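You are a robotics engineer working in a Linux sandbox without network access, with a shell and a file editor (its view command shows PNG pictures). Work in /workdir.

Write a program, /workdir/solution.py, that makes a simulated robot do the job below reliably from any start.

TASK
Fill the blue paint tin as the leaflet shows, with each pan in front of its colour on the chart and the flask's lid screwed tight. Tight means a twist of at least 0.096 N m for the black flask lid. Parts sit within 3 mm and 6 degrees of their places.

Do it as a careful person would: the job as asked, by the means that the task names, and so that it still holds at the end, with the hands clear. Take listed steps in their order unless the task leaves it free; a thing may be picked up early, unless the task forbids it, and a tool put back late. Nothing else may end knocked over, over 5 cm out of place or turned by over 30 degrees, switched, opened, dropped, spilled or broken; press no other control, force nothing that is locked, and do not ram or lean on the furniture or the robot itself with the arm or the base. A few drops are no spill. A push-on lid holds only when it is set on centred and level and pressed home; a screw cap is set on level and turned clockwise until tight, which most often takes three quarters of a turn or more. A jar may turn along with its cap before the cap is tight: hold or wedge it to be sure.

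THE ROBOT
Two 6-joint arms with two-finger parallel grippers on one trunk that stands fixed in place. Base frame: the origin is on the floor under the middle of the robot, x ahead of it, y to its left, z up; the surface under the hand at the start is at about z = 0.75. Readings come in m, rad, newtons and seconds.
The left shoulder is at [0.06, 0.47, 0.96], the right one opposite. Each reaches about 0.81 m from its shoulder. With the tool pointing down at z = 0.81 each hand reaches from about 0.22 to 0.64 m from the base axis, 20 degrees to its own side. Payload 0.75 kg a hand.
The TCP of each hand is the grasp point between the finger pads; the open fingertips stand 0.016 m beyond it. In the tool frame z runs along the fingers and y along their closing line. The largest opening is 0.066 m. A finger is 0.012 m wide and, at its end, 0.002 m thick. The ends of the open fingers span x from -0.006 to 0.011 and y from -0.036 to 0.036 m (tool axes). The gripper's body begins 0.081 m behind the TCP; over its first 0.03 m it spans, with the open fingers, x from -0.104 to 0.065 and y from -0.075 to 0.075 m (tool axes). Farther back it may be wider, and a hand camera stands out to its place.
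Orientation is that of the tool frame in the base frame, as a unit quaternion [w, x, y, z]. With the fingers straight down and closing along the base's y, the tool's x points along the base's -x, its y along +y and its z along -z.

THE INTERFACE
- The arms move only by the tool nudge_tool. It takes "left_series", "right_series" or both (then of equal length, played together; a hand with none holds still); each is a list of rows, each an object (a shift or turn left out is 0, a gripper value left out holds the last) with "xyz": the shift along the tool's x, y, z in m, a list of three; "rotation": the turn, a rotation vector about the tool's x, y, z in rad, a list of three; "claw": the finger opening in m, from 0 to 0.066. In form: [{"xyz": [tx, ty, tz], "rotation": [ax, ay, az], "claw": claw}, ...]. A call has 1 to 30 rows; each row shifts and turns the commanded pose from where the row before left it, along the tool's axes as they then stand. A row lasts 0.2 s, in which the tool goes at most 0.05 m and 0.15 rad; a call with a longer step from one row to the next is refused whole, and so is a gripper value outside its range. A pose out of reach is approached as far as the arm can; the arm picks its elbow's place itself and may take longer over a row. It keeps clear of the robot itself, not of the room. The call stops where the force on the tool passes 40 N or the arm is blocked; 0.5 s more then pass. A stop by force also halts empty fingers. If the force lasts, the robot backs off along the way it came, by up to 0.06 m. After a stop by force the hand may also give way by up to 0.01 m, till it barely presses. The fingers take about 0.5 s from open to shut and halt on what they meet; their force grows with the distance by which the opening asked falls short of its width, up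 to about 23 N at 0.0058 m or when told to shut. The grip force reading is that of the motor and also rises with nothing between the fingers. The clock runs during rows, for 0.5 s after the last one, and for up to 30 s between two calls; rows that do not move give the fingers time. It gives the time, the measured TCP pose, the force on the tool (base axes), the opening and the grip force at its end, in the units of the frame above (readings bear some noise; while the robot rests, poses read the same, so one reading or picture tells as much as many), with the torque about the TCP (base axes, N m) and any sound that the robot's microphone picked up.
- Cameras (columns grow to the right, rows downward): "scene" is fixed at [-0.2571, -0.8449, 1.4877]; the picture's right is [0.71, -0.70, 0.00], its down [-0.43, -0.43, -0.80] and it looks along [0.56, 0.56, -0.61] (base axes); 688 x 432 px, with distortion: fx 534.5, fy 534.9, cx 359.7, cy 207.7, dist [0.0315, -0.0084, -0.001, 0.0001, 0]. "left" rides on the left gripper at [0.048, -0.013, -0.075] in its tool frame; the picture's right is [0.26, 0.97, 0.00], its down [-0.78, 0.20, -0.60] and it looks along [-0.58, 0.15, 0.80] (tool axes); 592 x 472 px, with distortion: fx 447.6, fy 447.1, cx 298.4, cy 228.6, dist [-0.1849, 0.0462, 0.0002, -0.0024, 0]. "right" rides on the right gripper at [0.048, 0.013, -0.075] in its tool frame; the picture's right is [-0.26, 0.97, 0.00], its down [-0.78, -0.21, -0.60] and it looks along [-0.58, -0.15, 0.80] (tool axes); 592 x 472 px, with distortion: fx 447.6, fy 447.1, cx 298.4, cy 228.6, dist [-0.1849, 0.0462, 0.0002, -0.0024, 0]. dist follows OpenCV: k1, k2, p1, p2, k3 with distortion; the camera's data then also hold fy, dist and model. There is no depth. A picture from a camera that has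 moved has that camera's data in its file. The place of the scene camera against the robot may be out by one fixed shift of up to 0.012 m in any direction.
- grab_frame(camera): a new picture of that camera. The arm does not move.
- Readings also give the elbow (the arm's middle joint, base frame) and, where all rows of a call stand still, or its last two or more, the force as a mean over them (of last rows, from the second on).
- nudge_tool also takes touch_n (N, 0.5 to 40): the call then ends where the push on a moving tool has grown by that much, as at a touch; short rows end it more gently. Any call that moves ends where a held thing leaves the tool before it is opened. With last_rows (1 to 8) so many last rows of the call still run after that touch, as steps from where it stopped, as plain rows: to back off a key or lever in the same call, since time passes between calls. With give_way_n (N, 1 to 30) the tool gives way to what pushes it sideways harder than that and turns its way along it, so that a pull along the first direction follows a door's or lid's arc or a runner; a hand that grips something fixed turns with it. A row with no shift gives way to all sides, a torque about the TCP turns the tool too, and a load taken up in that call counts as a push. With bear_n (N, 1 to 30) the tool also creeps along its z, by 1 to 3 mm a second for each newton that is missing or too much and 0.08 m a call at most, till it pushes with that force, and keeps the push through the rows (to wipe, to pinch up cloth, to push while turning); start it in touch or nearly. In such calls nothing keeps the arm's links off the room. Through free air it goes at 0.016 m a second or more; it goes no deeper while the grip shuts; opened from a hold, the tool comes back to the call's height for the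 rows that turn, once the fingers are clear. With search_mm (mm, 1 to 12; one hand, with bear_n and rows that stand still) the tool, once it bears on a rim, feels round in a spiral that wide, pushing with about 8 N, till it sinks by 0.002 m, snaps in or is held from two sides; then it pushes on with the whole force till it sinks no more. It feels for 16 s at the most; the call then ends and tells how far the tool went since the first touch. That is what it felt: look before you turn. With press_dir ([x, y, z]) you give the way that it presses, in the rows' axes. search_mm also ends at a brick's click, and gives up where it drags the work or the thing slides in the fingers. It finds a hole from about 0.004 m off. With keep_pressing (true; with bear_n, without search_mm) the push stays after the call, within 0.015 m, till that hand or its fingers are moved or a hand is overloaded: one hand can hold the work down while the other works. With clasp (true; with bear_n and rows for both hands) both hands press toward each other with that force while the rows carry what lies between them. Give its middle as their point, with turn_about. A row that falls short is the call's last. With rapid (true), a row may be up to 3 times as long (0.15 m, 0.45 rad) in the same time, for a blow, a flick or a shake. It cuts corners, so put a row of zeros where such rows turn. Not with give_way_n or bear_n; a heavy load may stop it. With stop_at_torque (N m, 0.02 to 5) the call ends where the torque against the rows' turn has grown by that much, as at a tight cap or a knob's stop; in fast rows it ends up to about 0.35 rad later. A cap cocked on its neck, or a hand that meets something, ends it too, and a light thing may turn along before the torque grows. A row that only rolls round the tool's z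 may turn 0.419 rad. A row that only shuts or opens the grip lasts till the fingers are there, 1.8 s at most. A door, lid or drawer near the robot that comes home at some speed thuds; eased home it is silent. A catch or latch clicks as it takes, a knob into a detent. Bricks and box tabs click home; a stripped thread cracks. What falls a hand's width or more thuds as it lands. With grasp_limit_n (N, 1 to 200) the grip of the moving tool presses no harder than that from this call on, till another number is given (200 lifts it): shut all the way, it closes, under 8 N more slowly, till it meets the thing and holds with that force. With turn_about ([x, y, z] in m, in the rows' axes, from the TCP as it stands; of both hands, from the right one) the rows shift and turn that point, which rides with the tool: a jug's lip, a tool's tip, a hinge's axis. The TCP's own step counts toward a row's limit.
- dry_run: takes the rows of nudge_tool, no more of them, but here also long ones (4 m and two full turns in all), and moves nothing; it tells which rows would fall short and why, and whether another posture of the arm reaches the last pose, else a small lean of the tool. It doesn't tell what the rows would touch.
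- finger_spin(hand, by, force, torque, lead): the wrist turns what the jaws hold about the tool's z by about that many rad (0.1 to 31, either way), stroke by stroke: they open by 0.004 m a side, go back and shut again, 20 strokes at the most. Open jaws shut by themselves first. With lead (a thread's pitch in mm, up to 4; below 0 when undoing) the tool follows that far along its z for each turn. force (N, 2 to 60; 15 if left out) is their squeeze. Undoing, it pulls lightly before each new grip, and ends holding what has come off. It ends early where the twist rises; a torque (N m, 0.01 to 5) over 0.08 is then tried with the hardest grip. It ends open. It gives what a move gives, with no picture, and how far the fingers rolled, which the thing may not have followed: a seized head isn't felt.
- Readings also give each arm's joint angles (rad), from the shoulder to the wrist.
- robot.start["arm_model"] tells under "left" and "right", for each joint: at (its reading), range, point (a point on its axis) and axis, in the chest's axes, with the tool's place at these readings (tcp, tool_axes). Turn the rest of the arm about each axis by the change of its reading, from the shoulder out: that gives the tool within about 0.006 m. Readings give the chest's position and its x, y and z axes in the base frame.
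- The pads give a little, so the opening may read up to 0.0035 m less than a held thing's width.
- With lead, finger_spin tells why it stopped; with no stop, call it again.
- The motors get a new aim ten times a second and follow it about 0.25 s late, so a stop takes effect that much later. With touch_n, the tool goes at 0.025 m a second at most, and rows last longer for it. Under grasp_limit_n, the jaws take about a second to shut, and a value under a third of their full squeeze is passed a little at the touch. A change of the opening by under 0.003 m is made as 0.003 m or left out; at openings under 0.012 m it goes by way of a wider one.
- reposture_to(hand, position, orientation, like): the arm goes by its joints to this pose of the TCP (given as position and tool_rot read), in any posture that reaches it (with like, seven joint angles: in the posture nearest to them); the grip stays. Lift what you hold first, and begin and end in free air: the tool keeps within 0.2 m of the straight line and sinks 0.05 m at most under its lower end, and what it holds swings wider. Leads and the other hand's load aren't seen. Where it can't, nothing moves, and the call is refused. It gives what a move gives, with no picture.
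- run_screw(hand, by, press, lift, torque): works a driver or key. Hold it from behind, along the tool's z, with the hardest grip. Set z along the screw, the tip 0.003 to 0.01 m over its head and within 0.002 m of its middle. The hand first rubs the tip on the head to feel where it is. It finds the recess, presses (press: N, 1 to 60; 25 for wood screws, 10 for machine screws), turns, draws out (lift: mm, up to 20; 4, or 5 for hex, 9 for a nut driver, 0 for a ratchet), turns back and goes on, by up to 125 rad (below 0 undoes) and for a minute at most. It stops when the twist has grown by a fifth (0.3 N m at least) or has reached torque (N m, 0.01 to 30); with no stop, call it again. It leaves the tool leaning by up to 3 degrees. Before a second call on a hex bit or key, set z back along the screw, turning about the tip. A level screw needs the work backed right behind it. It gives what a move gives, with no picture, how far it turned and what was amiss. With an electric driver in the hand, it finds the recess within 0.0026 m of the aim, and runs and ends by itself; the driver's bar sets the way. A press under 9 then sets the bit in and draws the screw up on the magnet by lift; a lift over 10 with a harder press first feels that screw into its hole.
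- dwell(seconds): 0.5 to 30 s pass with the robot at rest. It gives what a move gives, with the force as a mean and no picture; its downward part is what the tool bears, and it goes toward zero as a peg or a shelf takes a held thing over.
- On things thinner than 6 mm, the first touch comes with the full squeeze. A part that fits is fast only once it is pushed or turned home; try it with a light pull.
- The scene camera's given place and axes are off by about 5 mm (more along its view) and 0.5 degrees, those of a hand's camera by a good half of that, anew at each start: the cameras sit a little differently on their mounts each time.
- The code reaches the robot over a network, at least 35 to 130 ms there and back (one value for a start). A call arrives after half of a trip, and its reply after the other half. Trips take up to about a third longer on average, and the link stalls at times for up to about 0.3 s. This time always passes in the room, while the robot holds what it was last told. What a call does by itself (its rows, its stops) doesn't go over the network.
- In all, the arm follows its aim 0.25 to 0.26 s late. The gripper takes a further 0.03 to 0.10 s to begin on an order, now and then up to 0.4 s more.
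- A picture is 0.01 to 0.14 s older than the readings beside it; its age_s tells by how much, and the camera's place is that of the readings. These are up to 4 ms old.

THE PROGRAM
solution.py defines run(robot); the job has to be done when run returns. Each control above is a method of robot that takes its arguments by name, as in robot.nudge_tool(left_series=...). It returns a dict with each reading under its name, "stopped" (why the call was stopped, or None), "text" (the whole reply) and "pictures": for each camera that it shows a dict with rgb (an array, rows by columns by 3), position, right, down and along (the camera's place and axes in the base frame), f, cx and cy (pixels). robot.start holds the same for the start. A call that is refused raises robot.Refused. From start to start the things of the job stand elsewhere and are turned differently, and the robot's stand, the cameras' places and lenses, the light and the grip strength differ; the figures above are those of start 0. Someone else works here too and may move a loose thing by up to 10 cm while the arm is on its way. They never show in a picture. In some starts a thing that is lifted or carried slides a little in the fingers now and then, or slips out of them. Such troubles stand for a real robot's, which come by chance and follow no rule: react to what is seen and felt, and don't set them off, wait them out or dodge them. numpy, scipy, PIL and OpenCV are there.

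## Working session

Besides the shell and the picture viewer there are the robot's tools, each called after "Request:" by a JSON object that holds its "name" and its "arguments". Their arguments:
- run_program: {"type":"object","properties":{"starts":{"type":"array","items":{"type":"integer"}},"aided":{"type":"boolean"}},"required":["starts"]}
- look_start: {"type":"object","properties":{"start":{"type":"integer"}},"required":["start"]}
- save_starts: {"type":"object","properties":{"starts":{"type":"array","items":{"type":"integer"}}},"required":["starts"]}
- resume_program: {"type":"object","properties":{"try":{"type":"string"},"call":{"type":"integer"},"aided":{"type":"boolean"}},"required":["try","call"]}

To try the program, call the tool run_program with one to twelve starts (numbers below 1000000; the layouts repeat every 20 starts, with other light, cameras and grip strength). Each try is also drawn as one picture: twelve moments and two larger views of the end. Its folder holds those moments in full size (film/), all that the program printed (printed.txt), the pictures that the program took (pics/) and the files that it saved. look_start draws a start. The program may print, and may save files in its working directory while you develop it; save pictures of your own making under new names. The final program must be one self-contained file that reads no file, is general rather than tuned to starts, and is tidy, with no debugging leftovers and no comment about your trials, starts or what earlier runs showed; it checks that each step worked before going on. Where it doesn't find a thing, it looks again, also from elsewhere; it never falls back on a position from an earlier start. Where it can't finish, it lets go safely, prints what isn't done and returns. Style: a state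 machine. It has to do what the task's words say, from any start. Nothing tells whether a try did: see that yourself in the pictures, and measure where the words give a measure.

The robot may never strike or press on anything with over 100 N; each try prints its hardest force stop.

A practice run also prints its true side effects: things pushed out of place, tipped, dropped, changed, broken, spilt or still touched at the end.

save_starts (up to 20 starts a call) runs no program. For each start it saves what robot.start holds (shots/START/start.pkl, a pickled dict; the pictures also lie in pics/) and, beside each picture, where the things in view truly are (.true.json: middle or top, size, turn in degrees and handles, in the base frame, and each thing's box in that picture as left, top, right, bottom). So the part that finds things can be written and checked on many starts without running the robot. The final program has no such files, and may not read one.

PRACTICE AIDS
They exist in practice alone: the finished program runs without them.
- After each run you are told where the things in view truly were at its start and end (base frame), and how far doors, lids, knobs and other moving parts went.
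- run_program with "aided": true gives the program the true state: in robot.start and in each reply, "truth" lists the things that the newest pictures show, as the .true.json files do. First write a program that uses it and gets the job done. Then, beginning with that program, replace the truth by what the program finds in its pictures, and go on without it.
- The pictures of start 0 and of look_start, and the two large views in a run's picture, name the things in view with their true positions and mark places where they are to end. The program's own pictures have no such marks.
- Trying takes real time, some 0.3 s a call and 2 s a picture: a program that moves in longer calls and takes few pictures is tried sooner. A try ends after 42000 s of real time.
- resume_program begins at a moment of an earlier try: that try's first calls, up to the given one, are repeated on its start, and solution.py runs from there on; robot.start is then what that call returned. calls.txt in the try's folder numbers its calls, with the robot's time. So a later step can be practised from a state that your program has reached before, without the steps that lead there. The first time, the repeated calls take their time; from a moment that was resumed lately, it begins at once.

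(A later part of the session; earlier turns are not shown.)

View /workdir/v/leaf0.png

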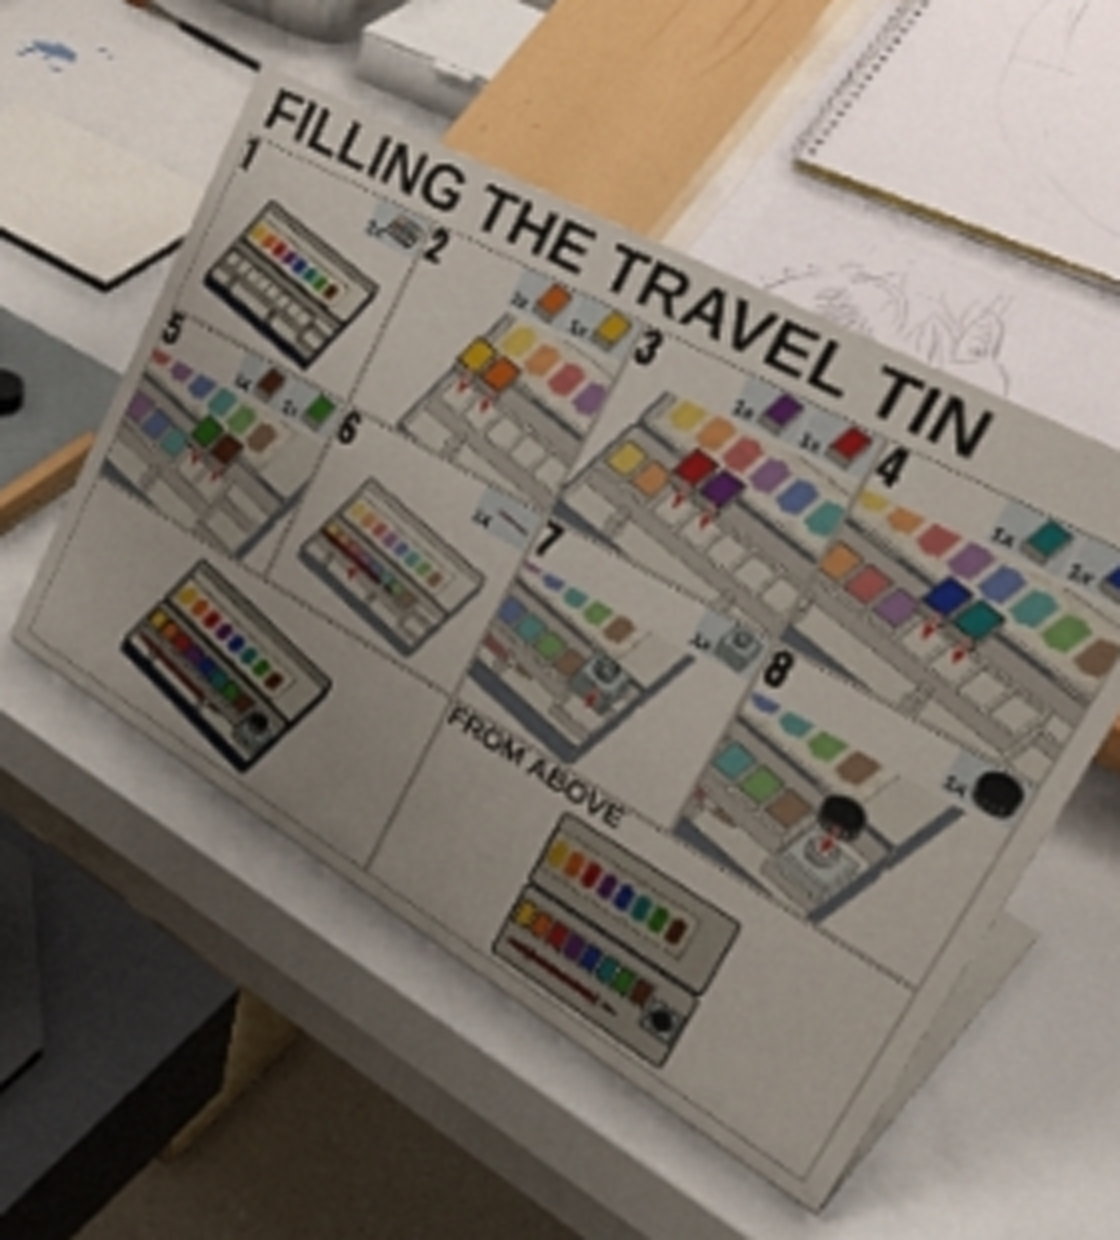

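View /workdir/v/sc0.png

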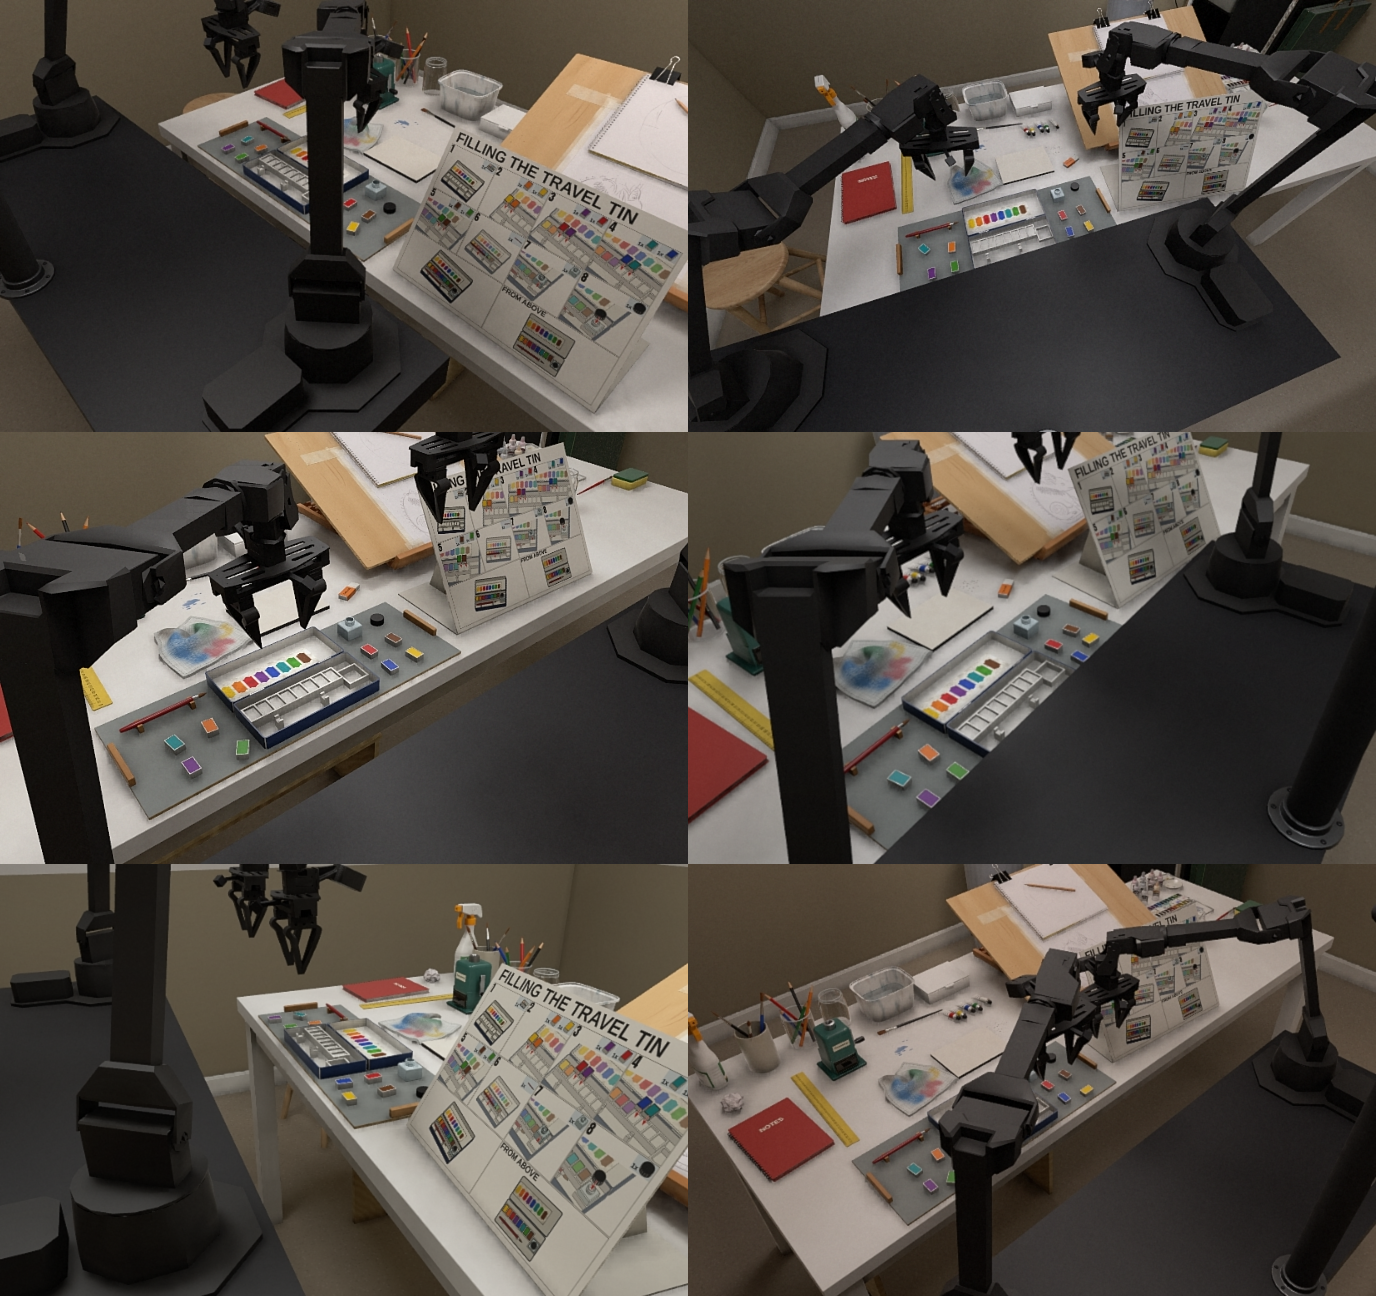

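```bash
cd /workdir; cat > /tmp/a.py <<'E'
import json,pickle,numpy as np,cv2
np.set_printoptions(precision=3,suppress=True,linewidth=200)
for s in range(20):
    T={}
    for c in ('scene','left','right'):
        for th in json.load(open(f'shots/{s}/pics/000_{c}.true.json'))['things']: T[th['name']]=th
    d=pickle.load(open(f'shots/{s}/start.pkl','rb'))
    tin=T['blue paint tin']; o=np.array(tin['centre'])
    out=[]
    for n,th in T.items():
        if 'pan' in n or 'flask' in n or 'brush' in n or 'leaf' in n:
            out.append(f"{n.split()[0] if 'leaf' not in n else 'LEAF'}({(th['centre'][0]-o[0])*1000:.0f},{(th['centre'][1]-o[1])*1000:.0f},{th['yaw']:.0f})")
    print(s,o,tin['yaw'],d['pictures']['scene']['position'],' '.join(out))
E
python3 /tmp/a.py
```

```text
0 [0.352 0.    0.769] -90.0 [-0.257 -0.845  1.488] yellow(-12,-230,-65) orange(41,165,-97) red(41,-165,-87) purple(-19,225,-90) blue(-19,-165,-94) teal(41,225,-82) green(-19,165,-92) brown(41,-225,-84) red(115,208,-33) square(115,-175,-90) black(96,-236,-95)
1 [ 0.252 -0.05   0.769] -90.0 [-0.131 -0.025  1.482] yellow(-19,-225,-85) orange(41,165,-97) red(41,-165,-87) purple(-19,225,-90) blue(-19,-165,-94) teal(60,238,-56) green(-19,165,-92) brown(41,-225,-84) red(115,208,-34) square(115,-175,-90) black(133,-242,-76)
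2 [0.402 0.05  0.769] -90.0 [-0.249  0.454  1.453] yellow(-19,-225,-85) orange(41,165,-97) red(41,-165,-87) purple(-19,225,-90) blue(-19,-165,-94) teal(41,225,-82) green(-34,147,58) brown(41,-225,-84) red(115,208,-32) square(115,-175,-90) black(115,-245,-90)
3 [0.252 0.    0.769] -90.0 [-0.2    0.529  1.458] yellow(-6,-222,172) orange(41,165,-97) red(41,-165,-87) purple(-19,225,-90) blue(-19,-165,-94) teal(41,225,-82) green(-19,165,-92) brown(41,-225,-84) red(115,208,-33) square(115,-175,-90) black(125,-247,-177)
4 [0.452 0.1   0.769] -90.0 [ 0.067 -0.989  1.235] yellow(-34,-226,-2) orange(41,165,-97) red(41,-165,-87) purple(-36,240,86) blue(-19,-165,-94) teal(28,237,-147) green(-19,165,-92) brown(41,-225,-84) red(115,208,-31) square(115,-175,-90) black(101,-256,125) LEAF(98,-556,-95)
5 [0.452 0.1   0.769] -90.0 [-0.306  0.675  1.785] yellow(-38,-224,0) orange(41,165,-97) red(41,-165,-87) purple(-19,225,-90) blue(-19,-165,-94) teal(41,225,-82) green(-32,179,-136) brown(41,-225,-84) red(115,208,-31) square(102,-163,89) black(115,-245,-90) LEAF(74,-577,-95)
6 [0.252 0.15  0.769] -90.0 [ 0.995 -0.513  1.544] yellow(-19,-225,-85) orange(41,165,-97) red(57,-158,20) purple(0,209,-176) blue(-19,-165,-94) teal(41,225,-82) green(-19,165,-92) brown(56,-243,153) red(115,208,-34) square(115,-175,-90) black(115,-245,-90)
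7 [0.352 0.1   0.769] -90.0 [-0.296 -1.122  1.645] yellow(-16,-241,139) orange(41,165,-97) red(41,-165,-87) purple(-19,225,-90) blue(-19,-165,-94) teal(41,225,-82) green(-27,157,-43) brown(41,-225,-84) red(115,208,-33) square(115,-175,-90) black(126,-232,-12)
8 [0.252 0.05  0.769] -90.0 [-0.294  0.423  1.561] yellow(-19,-225,-85) orange(47,156,120) red(58,-156,-86) purple(-19,225,-90) blue(-19,-165,-94) teal(41,225,-82) green(-19,165,-92) brown(41,-225,-84) red(115,208,-34) square(115,-175,-90) black(129,-233,-62)
9 [0.302 0.1   0.769] -90.0 [ 1.057 -0.521  1.552] yellow(-19,-225,-85) orange(51,170,-32) red(41,-165,-87) purple(-19,225,-90) blue(-19,-165,-94) teal(41,225,-82) green(-19,165,-92) brown(50,-244,-150) red(115,208,-33) square(115,-175,-90) black(115,-245,-90)
10 [0.352 0.    0.769] -90.0 [-0.209  0.506  1.405] yellow(-19,-225,-85) orange(41,165,-97) red(41,-165,-87) purple(-35,242,149) blue(-33,-154,-167) teal(41,225,-82) green(-19,165,-92) brown(28,-221,-68) red(115,208,-31) square(101,-177,28) black(115,-245,-90)
11 [0.252 0.15  0.769] -90.0 [ 0.937 -0.672  1.454] yellow(-19,-225,-85) orange(41,165,-97) red(41,-165,-87) purple(-19,225,-90) blue(-19,-165,-94) teal(41,225,-82) green(-19,165,-92) brown(23,-211,164) red(115,208,-32) square(115,-175,-90) black(112,-232,-104)
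12 [0.352 0.    0.769] -90.0 [-0.318  0.421  1.953] yellow(-19,-225,-85) orange(41,165,-97) red(41,-165,-87) purple(-19,225,-90) blue(-19,-165,-94) teal(41,225,-82) green(-19,165,-92) brown(41,-225,-84) red(115,208,-33) square(115,-175,-90) black(115,-245,-90)
13 [0.302 0.05  0.769] -90.0 [-0.358  0.352  1.543] yellow(-19,-225,-85) orange(41,165,-97) red(41,-165,-87) purple(-19,225,-90) blue(-19,-165,-94) teal(59,243,-126) green(-19,165,-92) brown(41,-225,-84) red(115,208,-33) square(115,-175,-90) black(115,-245,-90)
14 [0.252 0.1   0.769] -90.0 [-0.382  0.532  1.429] yellow(-19,-225,-85) orange(41,165,-97) red(29,-176,-49) purple(-19,225,-90) blue(-19,-165,-94) teal(41,225,-82) green(-19,165,-92) brown(45,-232,166) red(115,208,-32) square(115,-175,-90) black(115,-227,-21)
15 [0.252 0.1   0.769] -90.0 [-0.502 -0.673  1.922] yellow(-19,-225,-85) orange(41,165,-97) red(47,-159,138) purple(-19,225,-90) blue(-6,-149,102) teal(41,225,-82) green(-19,165,-92) brown(41,-225,-84) red(115,208,-34) square(115,-175,-90) black(115,-245,-90)
16 [ 0.252 -0.05   0.769] -90.0 [-0.136 -0.031  1.48 ] yellow(-19,-225,-85) orange(41,165,-97) red(41,-165,-87) purple(-15,232,90) blue(-19,-165,-94) teal(41,225,-82) green(-19,165,-92) brown(41,-225,-84) red(115,208,-33) square(115,-175,-90) black(115,-245,-90) LEAF(80,-554,-93)
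17 [0.352 0.    0.769] -90.0 [-0.201  0.507  1.421] yellow(-19,-225,-85) orange(41,165,-97) red(26,-181,-31) purple(-19,225,-90) blue(-19,-165,-94) teal(41,225,-82) green(-35,164,-161) brown(41,-225,-84) red(115,208,-32) square(115,-175,-90) black(115,-245,-90) LEAF(112,-560,-92)
18 [0.352 0.15  0.769] -90.0 [-0.528 -0.749  1.766] yellow(-19,-225,-85) orange(59,148,-105) red(41,-165,-87) purple(-19,225,-90) blue(-19,-165,-94) teal(54,242,13) green(-19,165,-92) brown(41,-225,-84) red(115,208,-34) square(116,-194,-148) black(118,-263,6)
19 [ 0.252 -0.05   0.769] -90.0 [-0.142  0.007  1.468] yellow(-19,-225,-85) orange(41,165,-97) red(41,-165,-87) purple(-19,225,-90) blue(-19,-165,-94) teal(41,225,-82) green(-19,165,-92) brown(41,-225,-84) red(115,208,-32) square(113,-192,-118) black(112,-260,137)
```

```bash
cd /workdir; python3 -c "
import cv2,numpy as np
for c in ('left','right'):
    ims=[cv2.imread(f'shots/{s}/pics/000_{c}.png') for s in range(20)]
    sub=[cv2.resize(i,(355,283),interpolation=cv2.INTER_AREA) for i in ims]
    cv2.imwrite(f'v/{c}.png',np.vstack([np.hstack(sub[i:i+5]) for i in range(0,20,5)]))
import pickle
np.set_printoptions(precision=4,suppress=True,linewidth=200)
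for s in range(20):
    d=pickle.load(open(f'shots/{s}/start.pkl','rb'))
    p=d['pictures']
    print(s,d['left_position'],d['right_position'],d['chest position'],p['left']['f'],p['left']['cx'],p['left']['cy'],p['left']['dist'],p['right']['f'],p['scene']['f'])
"
```

```text
0 [0.2842, 0.0543, 1.0397] [0.365, -0.2012, 1.0049] [-0.0001, -0.0001, 0.9598] 447.6 298.4 228.6 [-0.1849  0.0462  0.0002 -0.0024  0.    ] 447.6 534.5
1 [0.3498, 0.0416, 0.9922] [0.3558, -0.3436, 1.0213] [0.0001, -0.0001, 0.9601] 447.6 298.4 228.6 [-0.1849  0.0462  0.0002 -0.0024  0.    ] 447.6 280.2
2 [0.3198, 0.1504, 1.0025] [0.3115, -0.1683, 1.0859] [0.0001, 0.0001, 0.96] 447.6 298.4 228.6 [-0.1849  0.0462  0.0002 -0.0024  0.    ] 447.6 596.4
3 [0.3411, 0.0929, 0.9975] [0.3716, -0.26, 1.0658] [0.0, -0.0, 0.9601] 447.6 298.4 228.6 [-0.1849  0.0462  0.0002 -0.0024  0.    ] 447.6 580.4
4 [0.3246, 0.1408, 1.0281] [0.3332, -0.1163, 1.0176] [0.0001, -0.0002, 0.9599] 447.6 298.4 228.6 [-0.1849  0.0462  0.0002 -0.0024  0.    ] 447.6 585.0
5 [0.2615, 0.125, 1.0955] [0.3887, -0.1497, 0.9669] [0.0001, -0.0001, 0.96] 447.6 298.4 228.6 [-0.1849  0.0462  0.0002 -0.0024  0.    ] 447.6 596.4
6 [0.379, 0.2922, 1.0557] [0.3454, -0.0623, 0.9656] [-0.0, 0.0, 0.96] 447.6 298.4 228.6 [-0.1849  0.0462  0.0002 -0.0024  0.    ] 447.6 492.9
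7 [0.3455, 0.2361, 1.0761] [0.2705, -0.1014, 1.0596] [-0.0001, 0.0001, 0.96] 447.6 298.4 228.6 [-0.1849  0.0462  0.0002 -0.0024  0.    ] 447.6 596.4
8 [0.3208, 0.1497, 1.0448] [0.3678, -0.1963, 0.9926] [0.0, -0.0, 0.9601] 447.6 298.4 228.6 [-0.1849  0.0462  0.0002 -0.0024  0.    ] 447.6 596.4
9 [0.3692, 0.1942, 1.0329] [0.3892, -0.1478, 0.9668] [0.0003, -0.0, 0.96] 447.6 298.4 228.6 [-0.1849  0.0462  0.0002 -0.0024  0.    ] 447.6 518.7
10 [0.2756, 0.0897, 1.0841] [0.3705, -0.1913, 1.0] [-0.0001, 0.0001, 0.9599] 447.6 298.4 228.6 [-0.1849  0.0462  0.0002 -0.0024  0.    ] 447.6 596.4
11 [0.4338, 0.3364, 1.0155] [0.2833, -0.0522, 1.0507] [-0.0, 0.0002, 0.9599] 447.6 298.4 228.6 [-0.1849  0.0462  0.0002 -0.0024  0.    ] 447.6 466.0
12 [0.3405, 0.0918, 0.9668] [0.3067, -0.1759, 1.0749] [-0.0001, 0.0, 0.96] 447.6 298.4 228.6 [-0.1849  0.0462  0.0002 -0.0024  0.    ] 447.6 596.4
13 [0.325, 0.1395, 1.0162] [0.3124, -0.1657, 1.0644] [-0.0, 0.0, 0.96] 447.6 298.4 228.6 [-0.1849  0.0462  0.0002 -0.0024  0.    ] 447.6 596.4
14 [0.3578, 0.2166, 1.0554] [0.3425, -0.0797, 0.9947] [-0.0, 0.0, 0.9599] 447.6 298.4 228.6 [-0.1849  0.0462  0.0002 -0.0024  0.    ] 447.6 596.4
15 [0.347, 0.2337, 1.0511] [0.3414, -0.0842, 1.0173] [-0.0001, 0.0001, 0.96] 447.6 298.4 228.6 [-0.1849  0.0462  0.0002 -0.0024  0.    ] 447.6 596.4
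16 [0.351, 0.0331, 0.9648] [0.3548, -0.4013, 1.069] [0.0, 0.0001, 0.96] 447.6 298.4 228.6 [-0.1849  0.0462  0.0002 -0.0024  0.    ] 447.6 297.5
17 [0.3333, 0.1177, 1.0235] [0.3408, -0.2416, 1.0171] [-0.0001, 0.0, 0.96] 447.6 298.4 228.6 [-0.1849  0.0462  0.0002 -0.0024  0.    ] 447.6 596.4
18 [0.4454, 0.2645, 0.9906] [0.2859, -0.0345, 1.047] [-0.0001, -0.0001, 0.9602] 447.6 298.4 228.6 [-0.1849  0.0462  0.0002 -0.0024  0.    ] 447.6 596.4
19 [0.3505, 0.0321, 0.9654] [0.3607, -0.3183, 1.0401] [0.0, -0.0, 0.96] 447.6 298.4 228.6 [-0.1849  0.0462  0.0002 -0.0024  0.    ] 447.6 322.2
```

View /workdir/v/left.png

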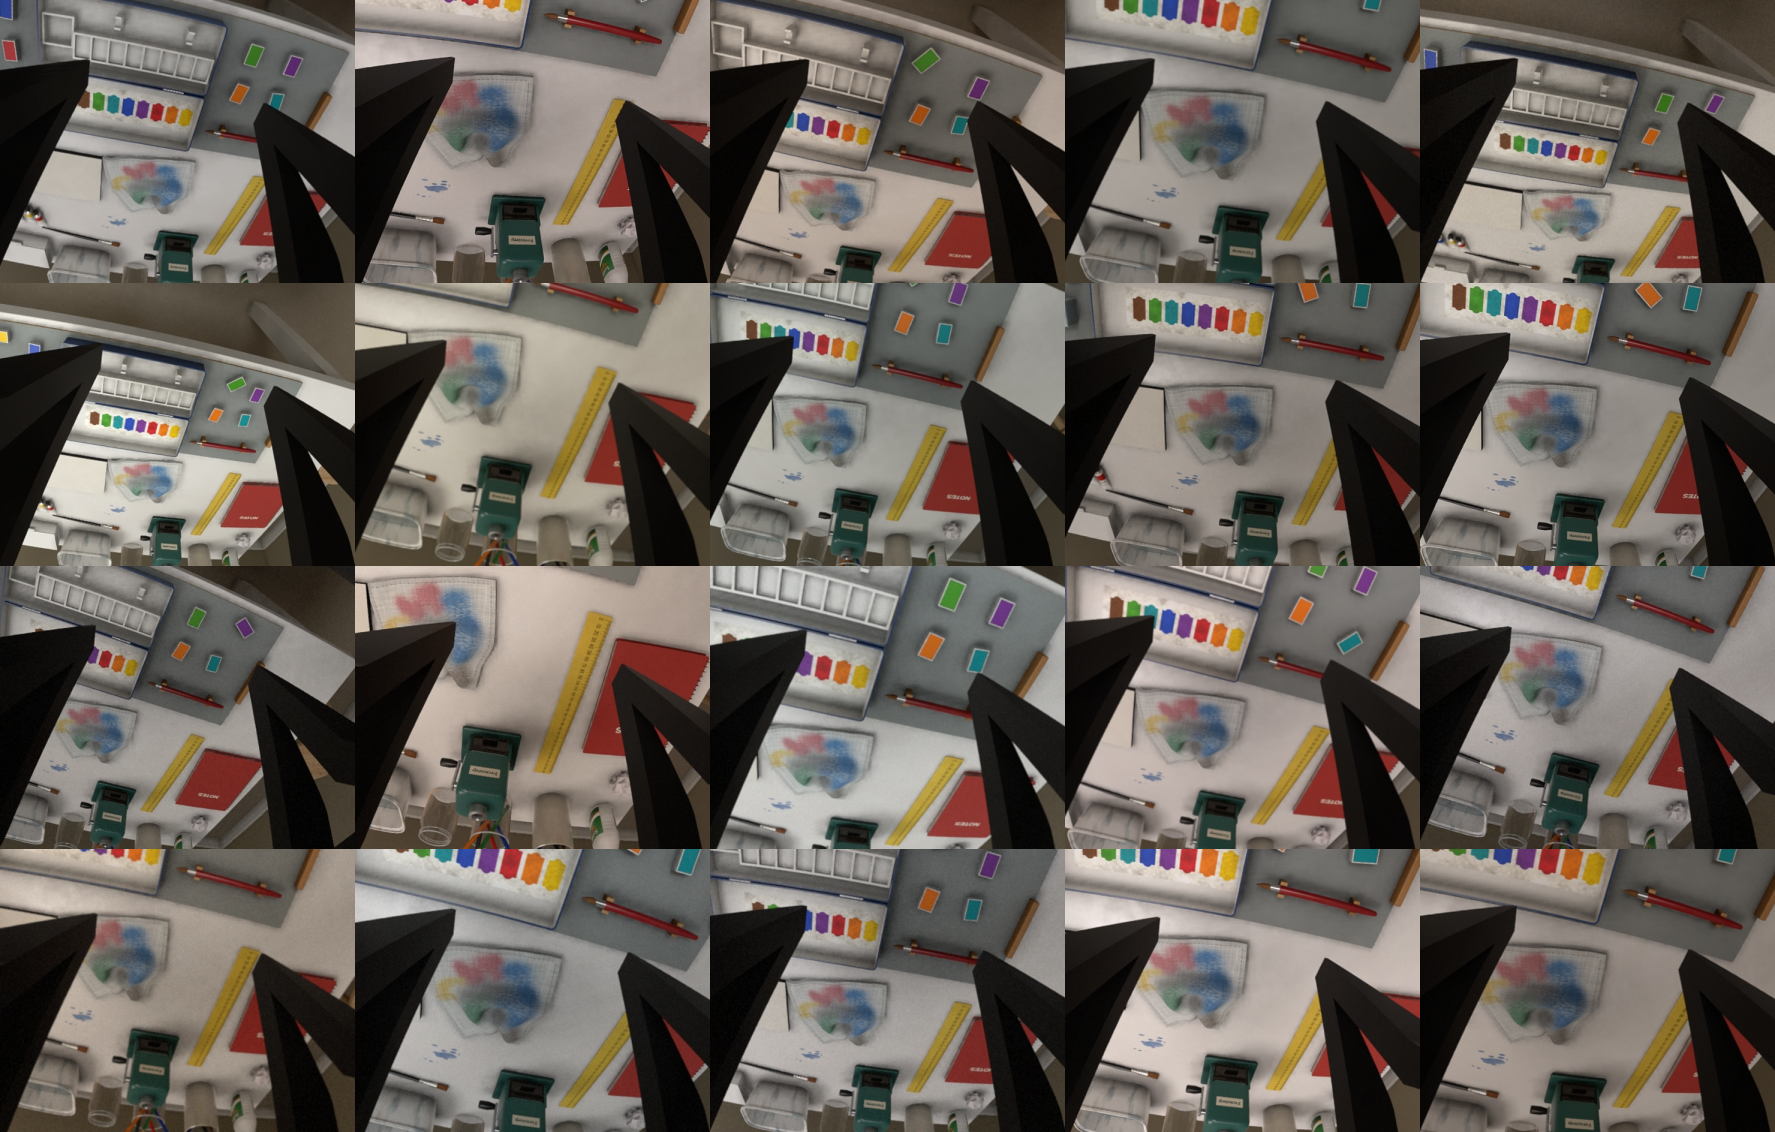

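Request:
{"name": "look_start", "arguments": {"start": 2}}

```text
t: 0.0
left_position: [0.3198, 0.1504, 1.0025]
left_tool_rot: [-0.008, 0.001, 1.0, 0.01]
left_ft_force: [-0.2, 0.5, 0.0]
left_wrist_torque: [-0.04, 0.01, -0.02]
left_finger_gap: 0.0659
left_grip_force: 0.1
left_joint angles: [0.888, 0.206, 0.0, 1.497, 0.002, 1.464, 0.885]
left_elbow: [0.135, 0.377, 1.2419]
right_position: [0.3115, -0.1683, 1.0859]
right_tool_rot: [-0.007, -0.002, 1.0, -0.009]
right_ft_force: [0.9, -0.1, 1.2]
right_wrist_torque: [-0.01, 0.03, 0.02]
right_finger_gap: 0.0659
right_grip_force: 0.0
right_joint angles: [0.876, 0.136, 0.0, 1.312, -0.002, 1.716, 0.873]
right_elbow: [0.124, -0.393, 1.2491]
chest position: [0.0001, 0.0001, 0.96]
chest axes: [[1.0, -0.0002, 0.0], [0.0002, 1.0, 0.0], [0.0, 0.0, 1.0]]
pictures: runs/002_start2/pics/000_scene.png, runs/002_start2/pics/000_right.png, runs/002_start2/pics/000_left.png
```

View /workdir/runs/002_start2/pics/000_scene.png

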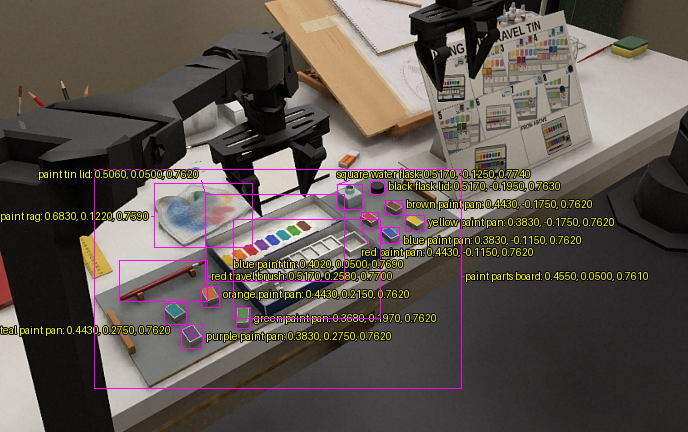

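```bash
cd /workdir; cat > solution.py <<'E'
import numpy as np, cv2, pickle
from scipy.spatial.transform import Rotation as Rot
np.set_printoptions(precision=4,suppress=True,linewidth=200)
DOWN=np.diag([-1.,1,-1])
def qR(q): return Rot.from_quat([q[1],q[2],q[3],q[0]]).as_matrix()
def ori(yaw=0,pitch=0,roll=0):
    return Rot.from_euler('xyz',[roll,pitch,yaw],degrees=True).as_matrix()@DOWN
def run(robot):
    st=robot.start
    cmd={h:(np.array(st[h+'_position']),qR(st[h+'_tool_rot'])) for h in('left','right')}
    log=[]
    def go(h,p,R,claw=None,**kw):
        p0,R0=cmd[h]; p=np.array(p,float)
        rv=Rot.from_matrix(R0.T@R).as_rotvec()
        n=int(max(1,np.ceil(np.linalg.norm(p-p0)/0.03),np.ceil(np.linalg.norm(rv)/0.12)))
        rows=[];Rc=R0
        for i in range(n):
            r={'xyz':(Rc.T@(p-p0)/n).tolist(),'rotation':(rv/n).tolist()}
            if claw is not None:r['claw']=claw
            rows.append(r);Rc=Rc@Rot.from_rotvec(rv/n).as_matrix()
        rows+= [{}]*2
        r=robot.nudge_tool(**{h+'_series':rows},**kw)
        cmd[h]=(p,R)
        pm=np.array(r[h+'_position']);Rm=qR(r[h+'_tool_rot'])
        print(h,'t',r['t'],'cmd',p,'err mm',(pm-p)*1000,'rot',np.degrees(Rot.from_matrix(Rm@R.T).as_rotvec()),r['stopped'],list(r['pictures']),r[h+'_ft_force'])
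        log.append(r)
        return r
    T={t['name']:t for t in st['truth']}
    print(st['truth'])
    o=np.array(T['blue paint tin']['centre'])
    r=go('right',[0.36,-0.25,1.0],ori())
    print(r['text']); print(r.keys())
    go('left',[o[0]+0.0,o[1]+0.03,0.95],ori(pitch=25))
    go('left',[o[0]+0.0,o[1]+0.03,0.88],ori(pitch=25))
    go('left',[o[0]+0.02,o[1]+0.06,0.83],ori())
    go('left',[o[0]+0.02,o[1]+0.06,0.80],ori())
    for k in range(3): go('left',[o[0]+0.02,o[1]+0.06,0.80],ori())
    go('left',[o[0]-0.03,o[1]+0.05,0.82],ori())
    go('left',[o[0]-0.03,o[1]+0.05,0.82],ori(pitch=25))
    go('left',[o[0]+0.0,o[1]+0.0,0.82],ori(yaw=-90))
    go('left',[o[0]-0.02,o[1]+0.06,0.82],ori(yaw=-90))
    go('left',[o[0]+0.1,o[1]+0.2,0.85],ori())
    go('left',[o[0]+0.1,o[1]+0.2,0.82],ori(yaw=-90))
    go('left',[o[0]+0.0,o[1]+0.3,0.95],ori())
    go('right',[o[0]+0.1,o[1]-0.2,0.85],ori())
    go('right',[o[0]+0.02,o[1]-0.19,0.81],ori())
    go('right',[o[0]+0.01,o[1]-0.08,0.82],ori())
    go('right',[o[0]+0.01,o[1]-0.08,0.82],ori(pitch=25))
    go('right',[o[0]+0.01,o[1]-0.08,0.82],ori(yaw=90))
    go('right',[o[0]+0.01,o[1]-0.1,0.95],ori())
    go('right',[o[0]+0.0,o[1]-0.3,0.98],ori(yaw=-45,pitch=-35))
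    r=robot.grab_frame(camera='right'); print(r['text'], r.keys())
    r=robot.dwell(seconds=0.5); print(r['text'], r.keys())
    pickle.dump(log,open('log.pkl','wb'))
E
```

```text
(no output)
```

Request:
{"name": "run_program", "arguments": {"starts": [2], "aided": true}}

```text
start 2: the program ran to its end; ended at 52 s after 24 calls; force stops 0; side effects: none; picture: runs/003_start2/film.png
truly, at the start (base frame, m): yellow paint pan middle [0.383, -0.175, 0.762], turned -85.0 degrees; orange paint pan middle [0.443, 0.215, 0.762], turned -97.0 degrees; red paint pan middle [0.443, -0.115, 0.762], turned -87.0 degrees; purple paint pan middle [0.383, 0.275, 0.762], turned -90.0 degrees; blue paint pan middle [0.383, -0.115, 0.762], turned -94.0 degrees; teal paint pan middle [0.443, 0.275, 0.762], turned -82.0 degrees; green paint pan middle [0.368, 0.197, 0.762], turned 58.0 degrees; brown paint pan middle [0.443, -0.175, 0.762], turned -84.0 degrees; red travel brush middle [0.517, 0.258, 0.77], turned -32.0 degrees; square water flask middle [0.517, -0.125, 0.774], turned -90.0 degrees; black flask lid middle [0.517, -0.195, 0.763], turned -90.0 degrees; blue paint tin middle [0.402, 0.05, 0.769], turned -90.0 degrees; paint parts board middle [0.455, 0.05, 0.761], turned -90.0 degrees; paint tin lid middle [0.506, 0.05, 0.762], turned to 180.0 degrees (shut 0.0, open 180.0); paint rag middle [0.683, 0.122, 0.759], its own corners [[0.762, 0.178, 0.754], [0.776, 0.094, 0.753], [0.624, 0.027, 0.753], [0.599, 0.191, 0.754]], 80% lying open
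truly, at the end (base frame, m): yellow paint pan middle [0.383, -0.175, 0.762], turned -85.0 degrees; orange paint pan middle [0.443, 0.215, 0.762], turned -97.0 degrees; red paint pan middle [0.443, -0.115, 0.762], turned -87.0 degrees; purple paint pan middle [0.383, 0.275, 0.762], turned -90.0 degrees; blue paint pan middle [0.383, -0.115, 0.762], turned -94.0 degrees; teal paint pan middle [0.443, 0.275, 0.762], turned -82.0 degrees; green paint pan middle [0.368, 0.197, 0.762], turned 58.0 degrees; brown paint pan middle [0.443, -0.175, 0.762], turned -84.0 degrees; red travel brush middle [0.517, 0.258, 0.77], turned -35.0 degrees; square water flask middle [0.54, -0.106, 0.774], turned -92.0 degrees; black flask lid middle [0.517, -0.195, 0.763], turned -90.0 degrees; paint tin leaflet middle [0.473, -0.512, 0.883], turned -93.0 degrees; blue paint tin middle [0.402, 0.05, 0.769], turned -90.0 degrees; eraser middle [0.65, -0.225, 0.756], turned -65.0 degrees; paint parts board middle [0.455, 0.05, 0.761], turned -90.0 degrees; paint tin lid middle [0.506, 0.05, 0.762], turned to 180.0 degrees (shut 0.0, open 180.0)
truly, parts that move: paint tin lid turns from 0 (shut) to 180 (open) degrees: 180 at the start, 180 to 180 on the way, 180 at the end
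1.1, -2.7]
left t 24.9 cmd [0.502 0.25  0.85 ] err mm [-3.6 -3.6 -2.5] rot [-0.3438  0.5729 -0.4584] None [] [-9.6, 4.5, -0.8]
left t 28.9 cmd [0.502 0.25  0.82 ] err mm [ 0.5 -4.5  3.1] rot [-0.5673 -0.081   0.1621] None [] [-2.5, 1.8, 2.2]
left t 32.7 cmd [0.402 0.35  0.95 ] err mm [ 0.5 -3.5 -3.2] rot [-0.6875  0.5729 -0.6875] None [] [7.9, -4.2, -0.2]
right t 35.3 cmd [ 0.502 -0.15   0.85 ] err mm [-5.1  2.5 -0.3] rot [-0.1146  0.2292 -0.1146] None [] [-13.7, -8.7, 0.7]
right t 36.9 cmd [ 0.422 -0.14   0.81 ] err mm [ 2.   1.3 -8.2] rot [-0.5729  0.5729  0.    ] None [] [10.5, 8.9, -3.7]
right t 38.7 cmd [ 0.412 -0.03   0.82 ] err mm [-0.3 -1.6 -1. ] rot [-0.3438  0.1146  0.3438] None [] [-11.0, -13.5, 0.6]
right t 40.1 cmd [ 0.412 -0.03   0.82 ] err mm [-2.9  0.7 -0.2] rot [-0.1992 -7.5077  0.1617] None [] [-10.9, -12.3, 0.9]
right t 44.0 cmd [ 0.412 -0.03   0.82 ] err mm [  1.2  -4.5 -10.7] rot [-0.6485 -6.4853 -0.9728] None [] [11.4, 14.7, -3.3]
right t 47.8 cmd [ 0.412 -0.05   0.95 ] err mm [-16.3  -5.8 -14.3] rot [-1.1471 -6.1941  0.2294] None [] [-0.2, -1.6, -6.1]
right t 50.6 cmd [ 0.402 -0.25   0.98 ] err mm [-23.    2.6  -5.9] rot [ 0.1236 -6.6721  0.7055] None [] [5.9, 8.8, 0.0]
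taken dict_keys(['stopped', 'text', 'taken', 'truth', 'pictures'])
t: 51.9
left_position: [0.4025, 0.3466, 0.9468]
left_tool_rot: [-0.005, 0.005, 1.0, -0.006]
left_ft_force: [7.5, -2.6, 0.2]
left_mean force: [8.46, -3.26, -0.52]
left_wrist_torque: [0.03, -0.1, -0.1]
left_finger_gap: 0.0659
left_grip_force: 0.1
left_joint angles: [0.337, 0.086, 0.0, 1.85, 0.017, 1.213, 0.319]
left_elbow: [0.14, 0.442, 1.2539]
right_position: [0.379, -0.2474, 0.9741]
right_tool_rot: [0.329, 0.366, 0.866, -0.091]
right_ft_force: [5.8, 8.8, -0.7]
right_mean force: [5.9, 8.51, -0.56]
right_wrist_torque: [0.06, 0.11, 0.1]
right_finger_gap: 0.0659
right_grip_force: 0.0
right_joint angles: [0.944, 0.134, 0.0, 1.855, -0.731, 1.281, 2.009]
right_elbow: [0.1182, -0.39, 1.249]
chest position: [0.0001, 0.0001, 0.96]
chest axes: [[1.0, 0.0, 0.0], [0.0, 1.0, 0.0], [0.0, 0.0, 1.0]] dict_keys(['stopped', 'text', 't', 'left_position', 'left_tool_rot', 'left_ft_force', 'left_mean force', 'left_wrist_torque', 'left_finger_gap', 'left_grip_force', 'left_joint angles', 'left_elbow', 'right_position', 'right_tool_rot', 'right_ft_force', 'right_mean force', 'right_wrist_torque', 'right_finger_gap', 'right_grip_force', 'right_joint angles', 'right_elbow', 'chest position', 'chest axes', 'truth', 'pictures'])
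```

```bash
cd /workdir; cat runs/003_start2/printed.txt | cut -c1-220 | sed -n 2,50p; ls runs/003_start2 runs/003_start2/*/; cat runs/003_start2/calls.txt | cut -c1-200
```

```text
right t 2.0 cmd [ 0.36 -0.25  1.  ] err mm [-0.9  3.8 -1.4] rot [-0.1146  0.3438 -0.3438] None [] [8.6, 7.0, 2.4]
t: 2.0
left_position: [0.3201, 0.1505, 1.0025]
left_tool_rot: [-0.008, 0.001, 1.0, 0.01]
left_ft_force: [-1.0, 0.7, -0.9]
left_mean force: [-0.28, 1.14, -0.5]
left_wrist_torque: [-0.14, 0.02, -0.05]
left_finger_gap: 0.0659
left_grip_force: 0.1
left_joint angles: [0.888, 0.206, 0.0, 1.497, 0.0, 1.464, 0.885]
left_elbow: [0.135, 0.377, 1.2419]
right_position: [0.3591, -0.2462, 0.9986]
right_tool_rot: [-0.003, 0.003, 1.0, -0.001]
right_ft_force: [8.6, 7.0, 2.4]
right_mean force: [8.0, 7.18, 1.93]
right_wrist_torque: [-0.02, 0.13, -0.16]
right_finger_gap: 0.0659
right_grip_force: 0.1
right_joint angles: [0.641, 0.07, 0.0, 1.691, 0.002, 1.386, 0.646]
right_elbow: [0.1239, -0.4219, 1.2548]
right joints allow a turn about the tool's z of: [2.269, -3.665]
chest position: [0.0001, 0.0001, 0.96]
chest axes: [[1.0, 0.0, 0.0], [0.0, 1.0, 0.0], [0.0, 0.0, 1.0]]
dict_keys(['stopped', 'text', 't', 'left_position', 'left_tool_rot', 'left_ft_force', 'left_mean force', 'left_wrist_torque', 'left_finger_gap', 'left_grip_force', 'left_joint angles', 'left_elbow', 'right_position', 'ri
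left t 4.1 cmd [0.402 0.08  0.95 ] err mm [ 2.  -2.4  6.3] rot [-0.721  -0.5143 -0.075 ] None [] [0.6, -0.1, 3.0]
left t 5.7 cmd [0.402 0.08  0.88 ] err mm [ 2.3 -1.2  0.1] rot [-0.1493  0.2937  0.3851] None [] [7.7, -7.5, 2.3]
left t 7.5 cmd [0.422 0.11  0.83 ] err mm [ 0.8 -0.1 -8.9] rot [ 0.4584  1.0313 -0.1146] None [] [11.3, -10.8, -3.7]
left t 8.8 cmd [0.422 0.11  0.8  ] err mm [ 2.8 -2.5  5.5] rot [-0.6875 -0.1146 -0.1146] None [] [1.3, -1.4, 3.4]
left t 10.0 cmd [0.422 0.11  0.8  ] err mm [ 2.8 -2.5  5.5] rot [-0.6875 -0.1146 -0.1146] None [] [2.5, -2.3, 3.8]
left t 11.2 cmd [0.422 0.11  0.8  ] err mm [ 2.8 -2.5  5.5] rot [-0.6875 -0.1146 -0.1146] None [] [1.7, -1.7, 4.4]
left t 12.4 cmd [0.422 0.11  0.8  ] err mm [ 2.8 -2.5  5.5] rot [-0.6875 -0.1146 -0.1146] None [] [3.0, -1.8, 3.3]
left t 13.8 cmd [0.372 0.1   0.82 ] err mm [-1.4 -1.3 -7.9] rot [ 0.4584  0.8021 -0.2292] None [] [7.9, -9.2, -4.1]
left t 15.7 cmd [0.372 0.1   0.82 ] err mm [-1.5 -1.7  1.1] rot [-0.1367  0.07   -0.0871] None [] [-10.3, 10.6, 1.1]
left t 19.5 cmd [0.402 0.05  0.82 ] err mm [ 1.4  1.3 -9. ] rot [0.6479 0.6479 0.4049] None [] [12.6, -13.4, -3.4]
left t 21.1 cmd [0.382 0.11  0.82 ] err mm [-1.1 -2.6 -7.3] rot [ 0.4052  0.5673 -0.    ] None [] [9.1, -11.1, -2.7]
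left t 24.9 cmd [0.502 0.25  0.85 ] err mm [-3.6 -3.6 -2.5] rot [-0.3438  0.5729 -0.4584] None [] [-9.6, 4.5, -0.8]
left t 28.9 cmd [0.502 0.25  0.82 ] err mm [ 0.5 -4.5  3.1] rot [-0.5673 -0.081   0.1621] None [] [-2.5, 1.8, 2.2]
left t 32.7 cmd [0.402 0.35  0.95 ] err mm [ 0.5 -3.5 -3.2] rot [-0.6875  0.5729 -0.6875] None [] [7.9, -4.2, -0.2]
right t 35.3 cmd [ 0.502 -0.15   0.85 ] err mm [-5.1  2.5 -0.3] rot [-0.1146  0.2292 -0.1146] None [] [-13.7, -8.7, 0.7]
right t 36.9 cmd [ 0.422 -0.14   0.81 ] err mm [ 2.   1.3 -8.2] rot [-0.5729  0.5729  0.    ] None [] [10.5, 8.9, -3.7]
right t 38.7 cmd [ 0.412 -0.03   0.82 ] err mm [-0.3 -1.6 -1. ] rot [-0.3438  0.1146  0.3438] None [] [-11.0, -13.5, 0.6]
right t 40.1 cmd [ 0.412 -0.03   0.82 ] err mm [-2.9  0.7 -0.2] rot [-0.1992 -7.5077  0.1617] None [] [-10.9, -12.3, 0.9]
right t 44.0 cmd [ 0.412 -0.03   0.82 ] err mm [  1.2  -4.5 -10.7] rot [-0.6485 -6.4853 -0.9728] None [] [11.4, 14.7, -3.3]
right t 47.8 cmd [ 0.412 -0.05   0.95 ] err mm [-16.3  -5.8 -14.3] rot [-1.1471 -6.1941  0.2294] None [] [-0.2, -1.6, -6.1]
right t 50.6 cmd [ 0.402 -0.25   0.98 ] err mm [-23.    2.6  -5.9] rot [ 0.1236 -6.6721  0.7055] None [] [5.9, 8.8, 0.0]
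taken dict_keys(['stopped', 'text', 'taken', 'truth', 'pictures'])
t: 51.9
left_position: [0.4025, 0.3466, 0.9468]
left_tool_rot: [-0.005, 0.005, 1.0, -0.006]
runs/003_start2:
calls.txt
film
film.png
log.pkl
pics
printed.txt
solution.py

runs/003_start2/film/:
00_0s.png
01_6s.png
02_11s.png
03_11s.png
04_20s.png
05_25s.png
06_33s.png
07_39s.png
08_44s.png
09_44s.png
10_51s.png
11_52s.png

runs/003_start2/pics/:
000_left.json
000_left.png
000_right.json
000_right.png
000_scene.json
000_scene.png
031_right.json
031_right.png
1 2.0 s nudge_tool
2 4.1 s nudge_tool
3 5.7 s nudge_tool
4 7.5 s nudge_tool
5 8.8 s nudge_tool
6 10.0 s nudge_tool
7 11.2 s nudge_tool
8 12.4 s nudge_tool
9 13.8 s nudge_tool
10 15.7 s nudge_tool
11 19.5 s nudge_tool
12 21.1 s nudge_tool
13 24.9 s nudge_tool
14 28.9 s nudge_tool
15 32.7 s nudge_tool
16 35.3 s nudge_tool
17 36.9 s nudge_tool
18 38.7 s nudge_tool
19 40.1 s nudge_tool
20 44.0 s nudge_tool
21 47.8 s nudge_tool
22 50.6 s nudge_tool
23 50.7 s grab_frame
24 51.9 s dwell
```

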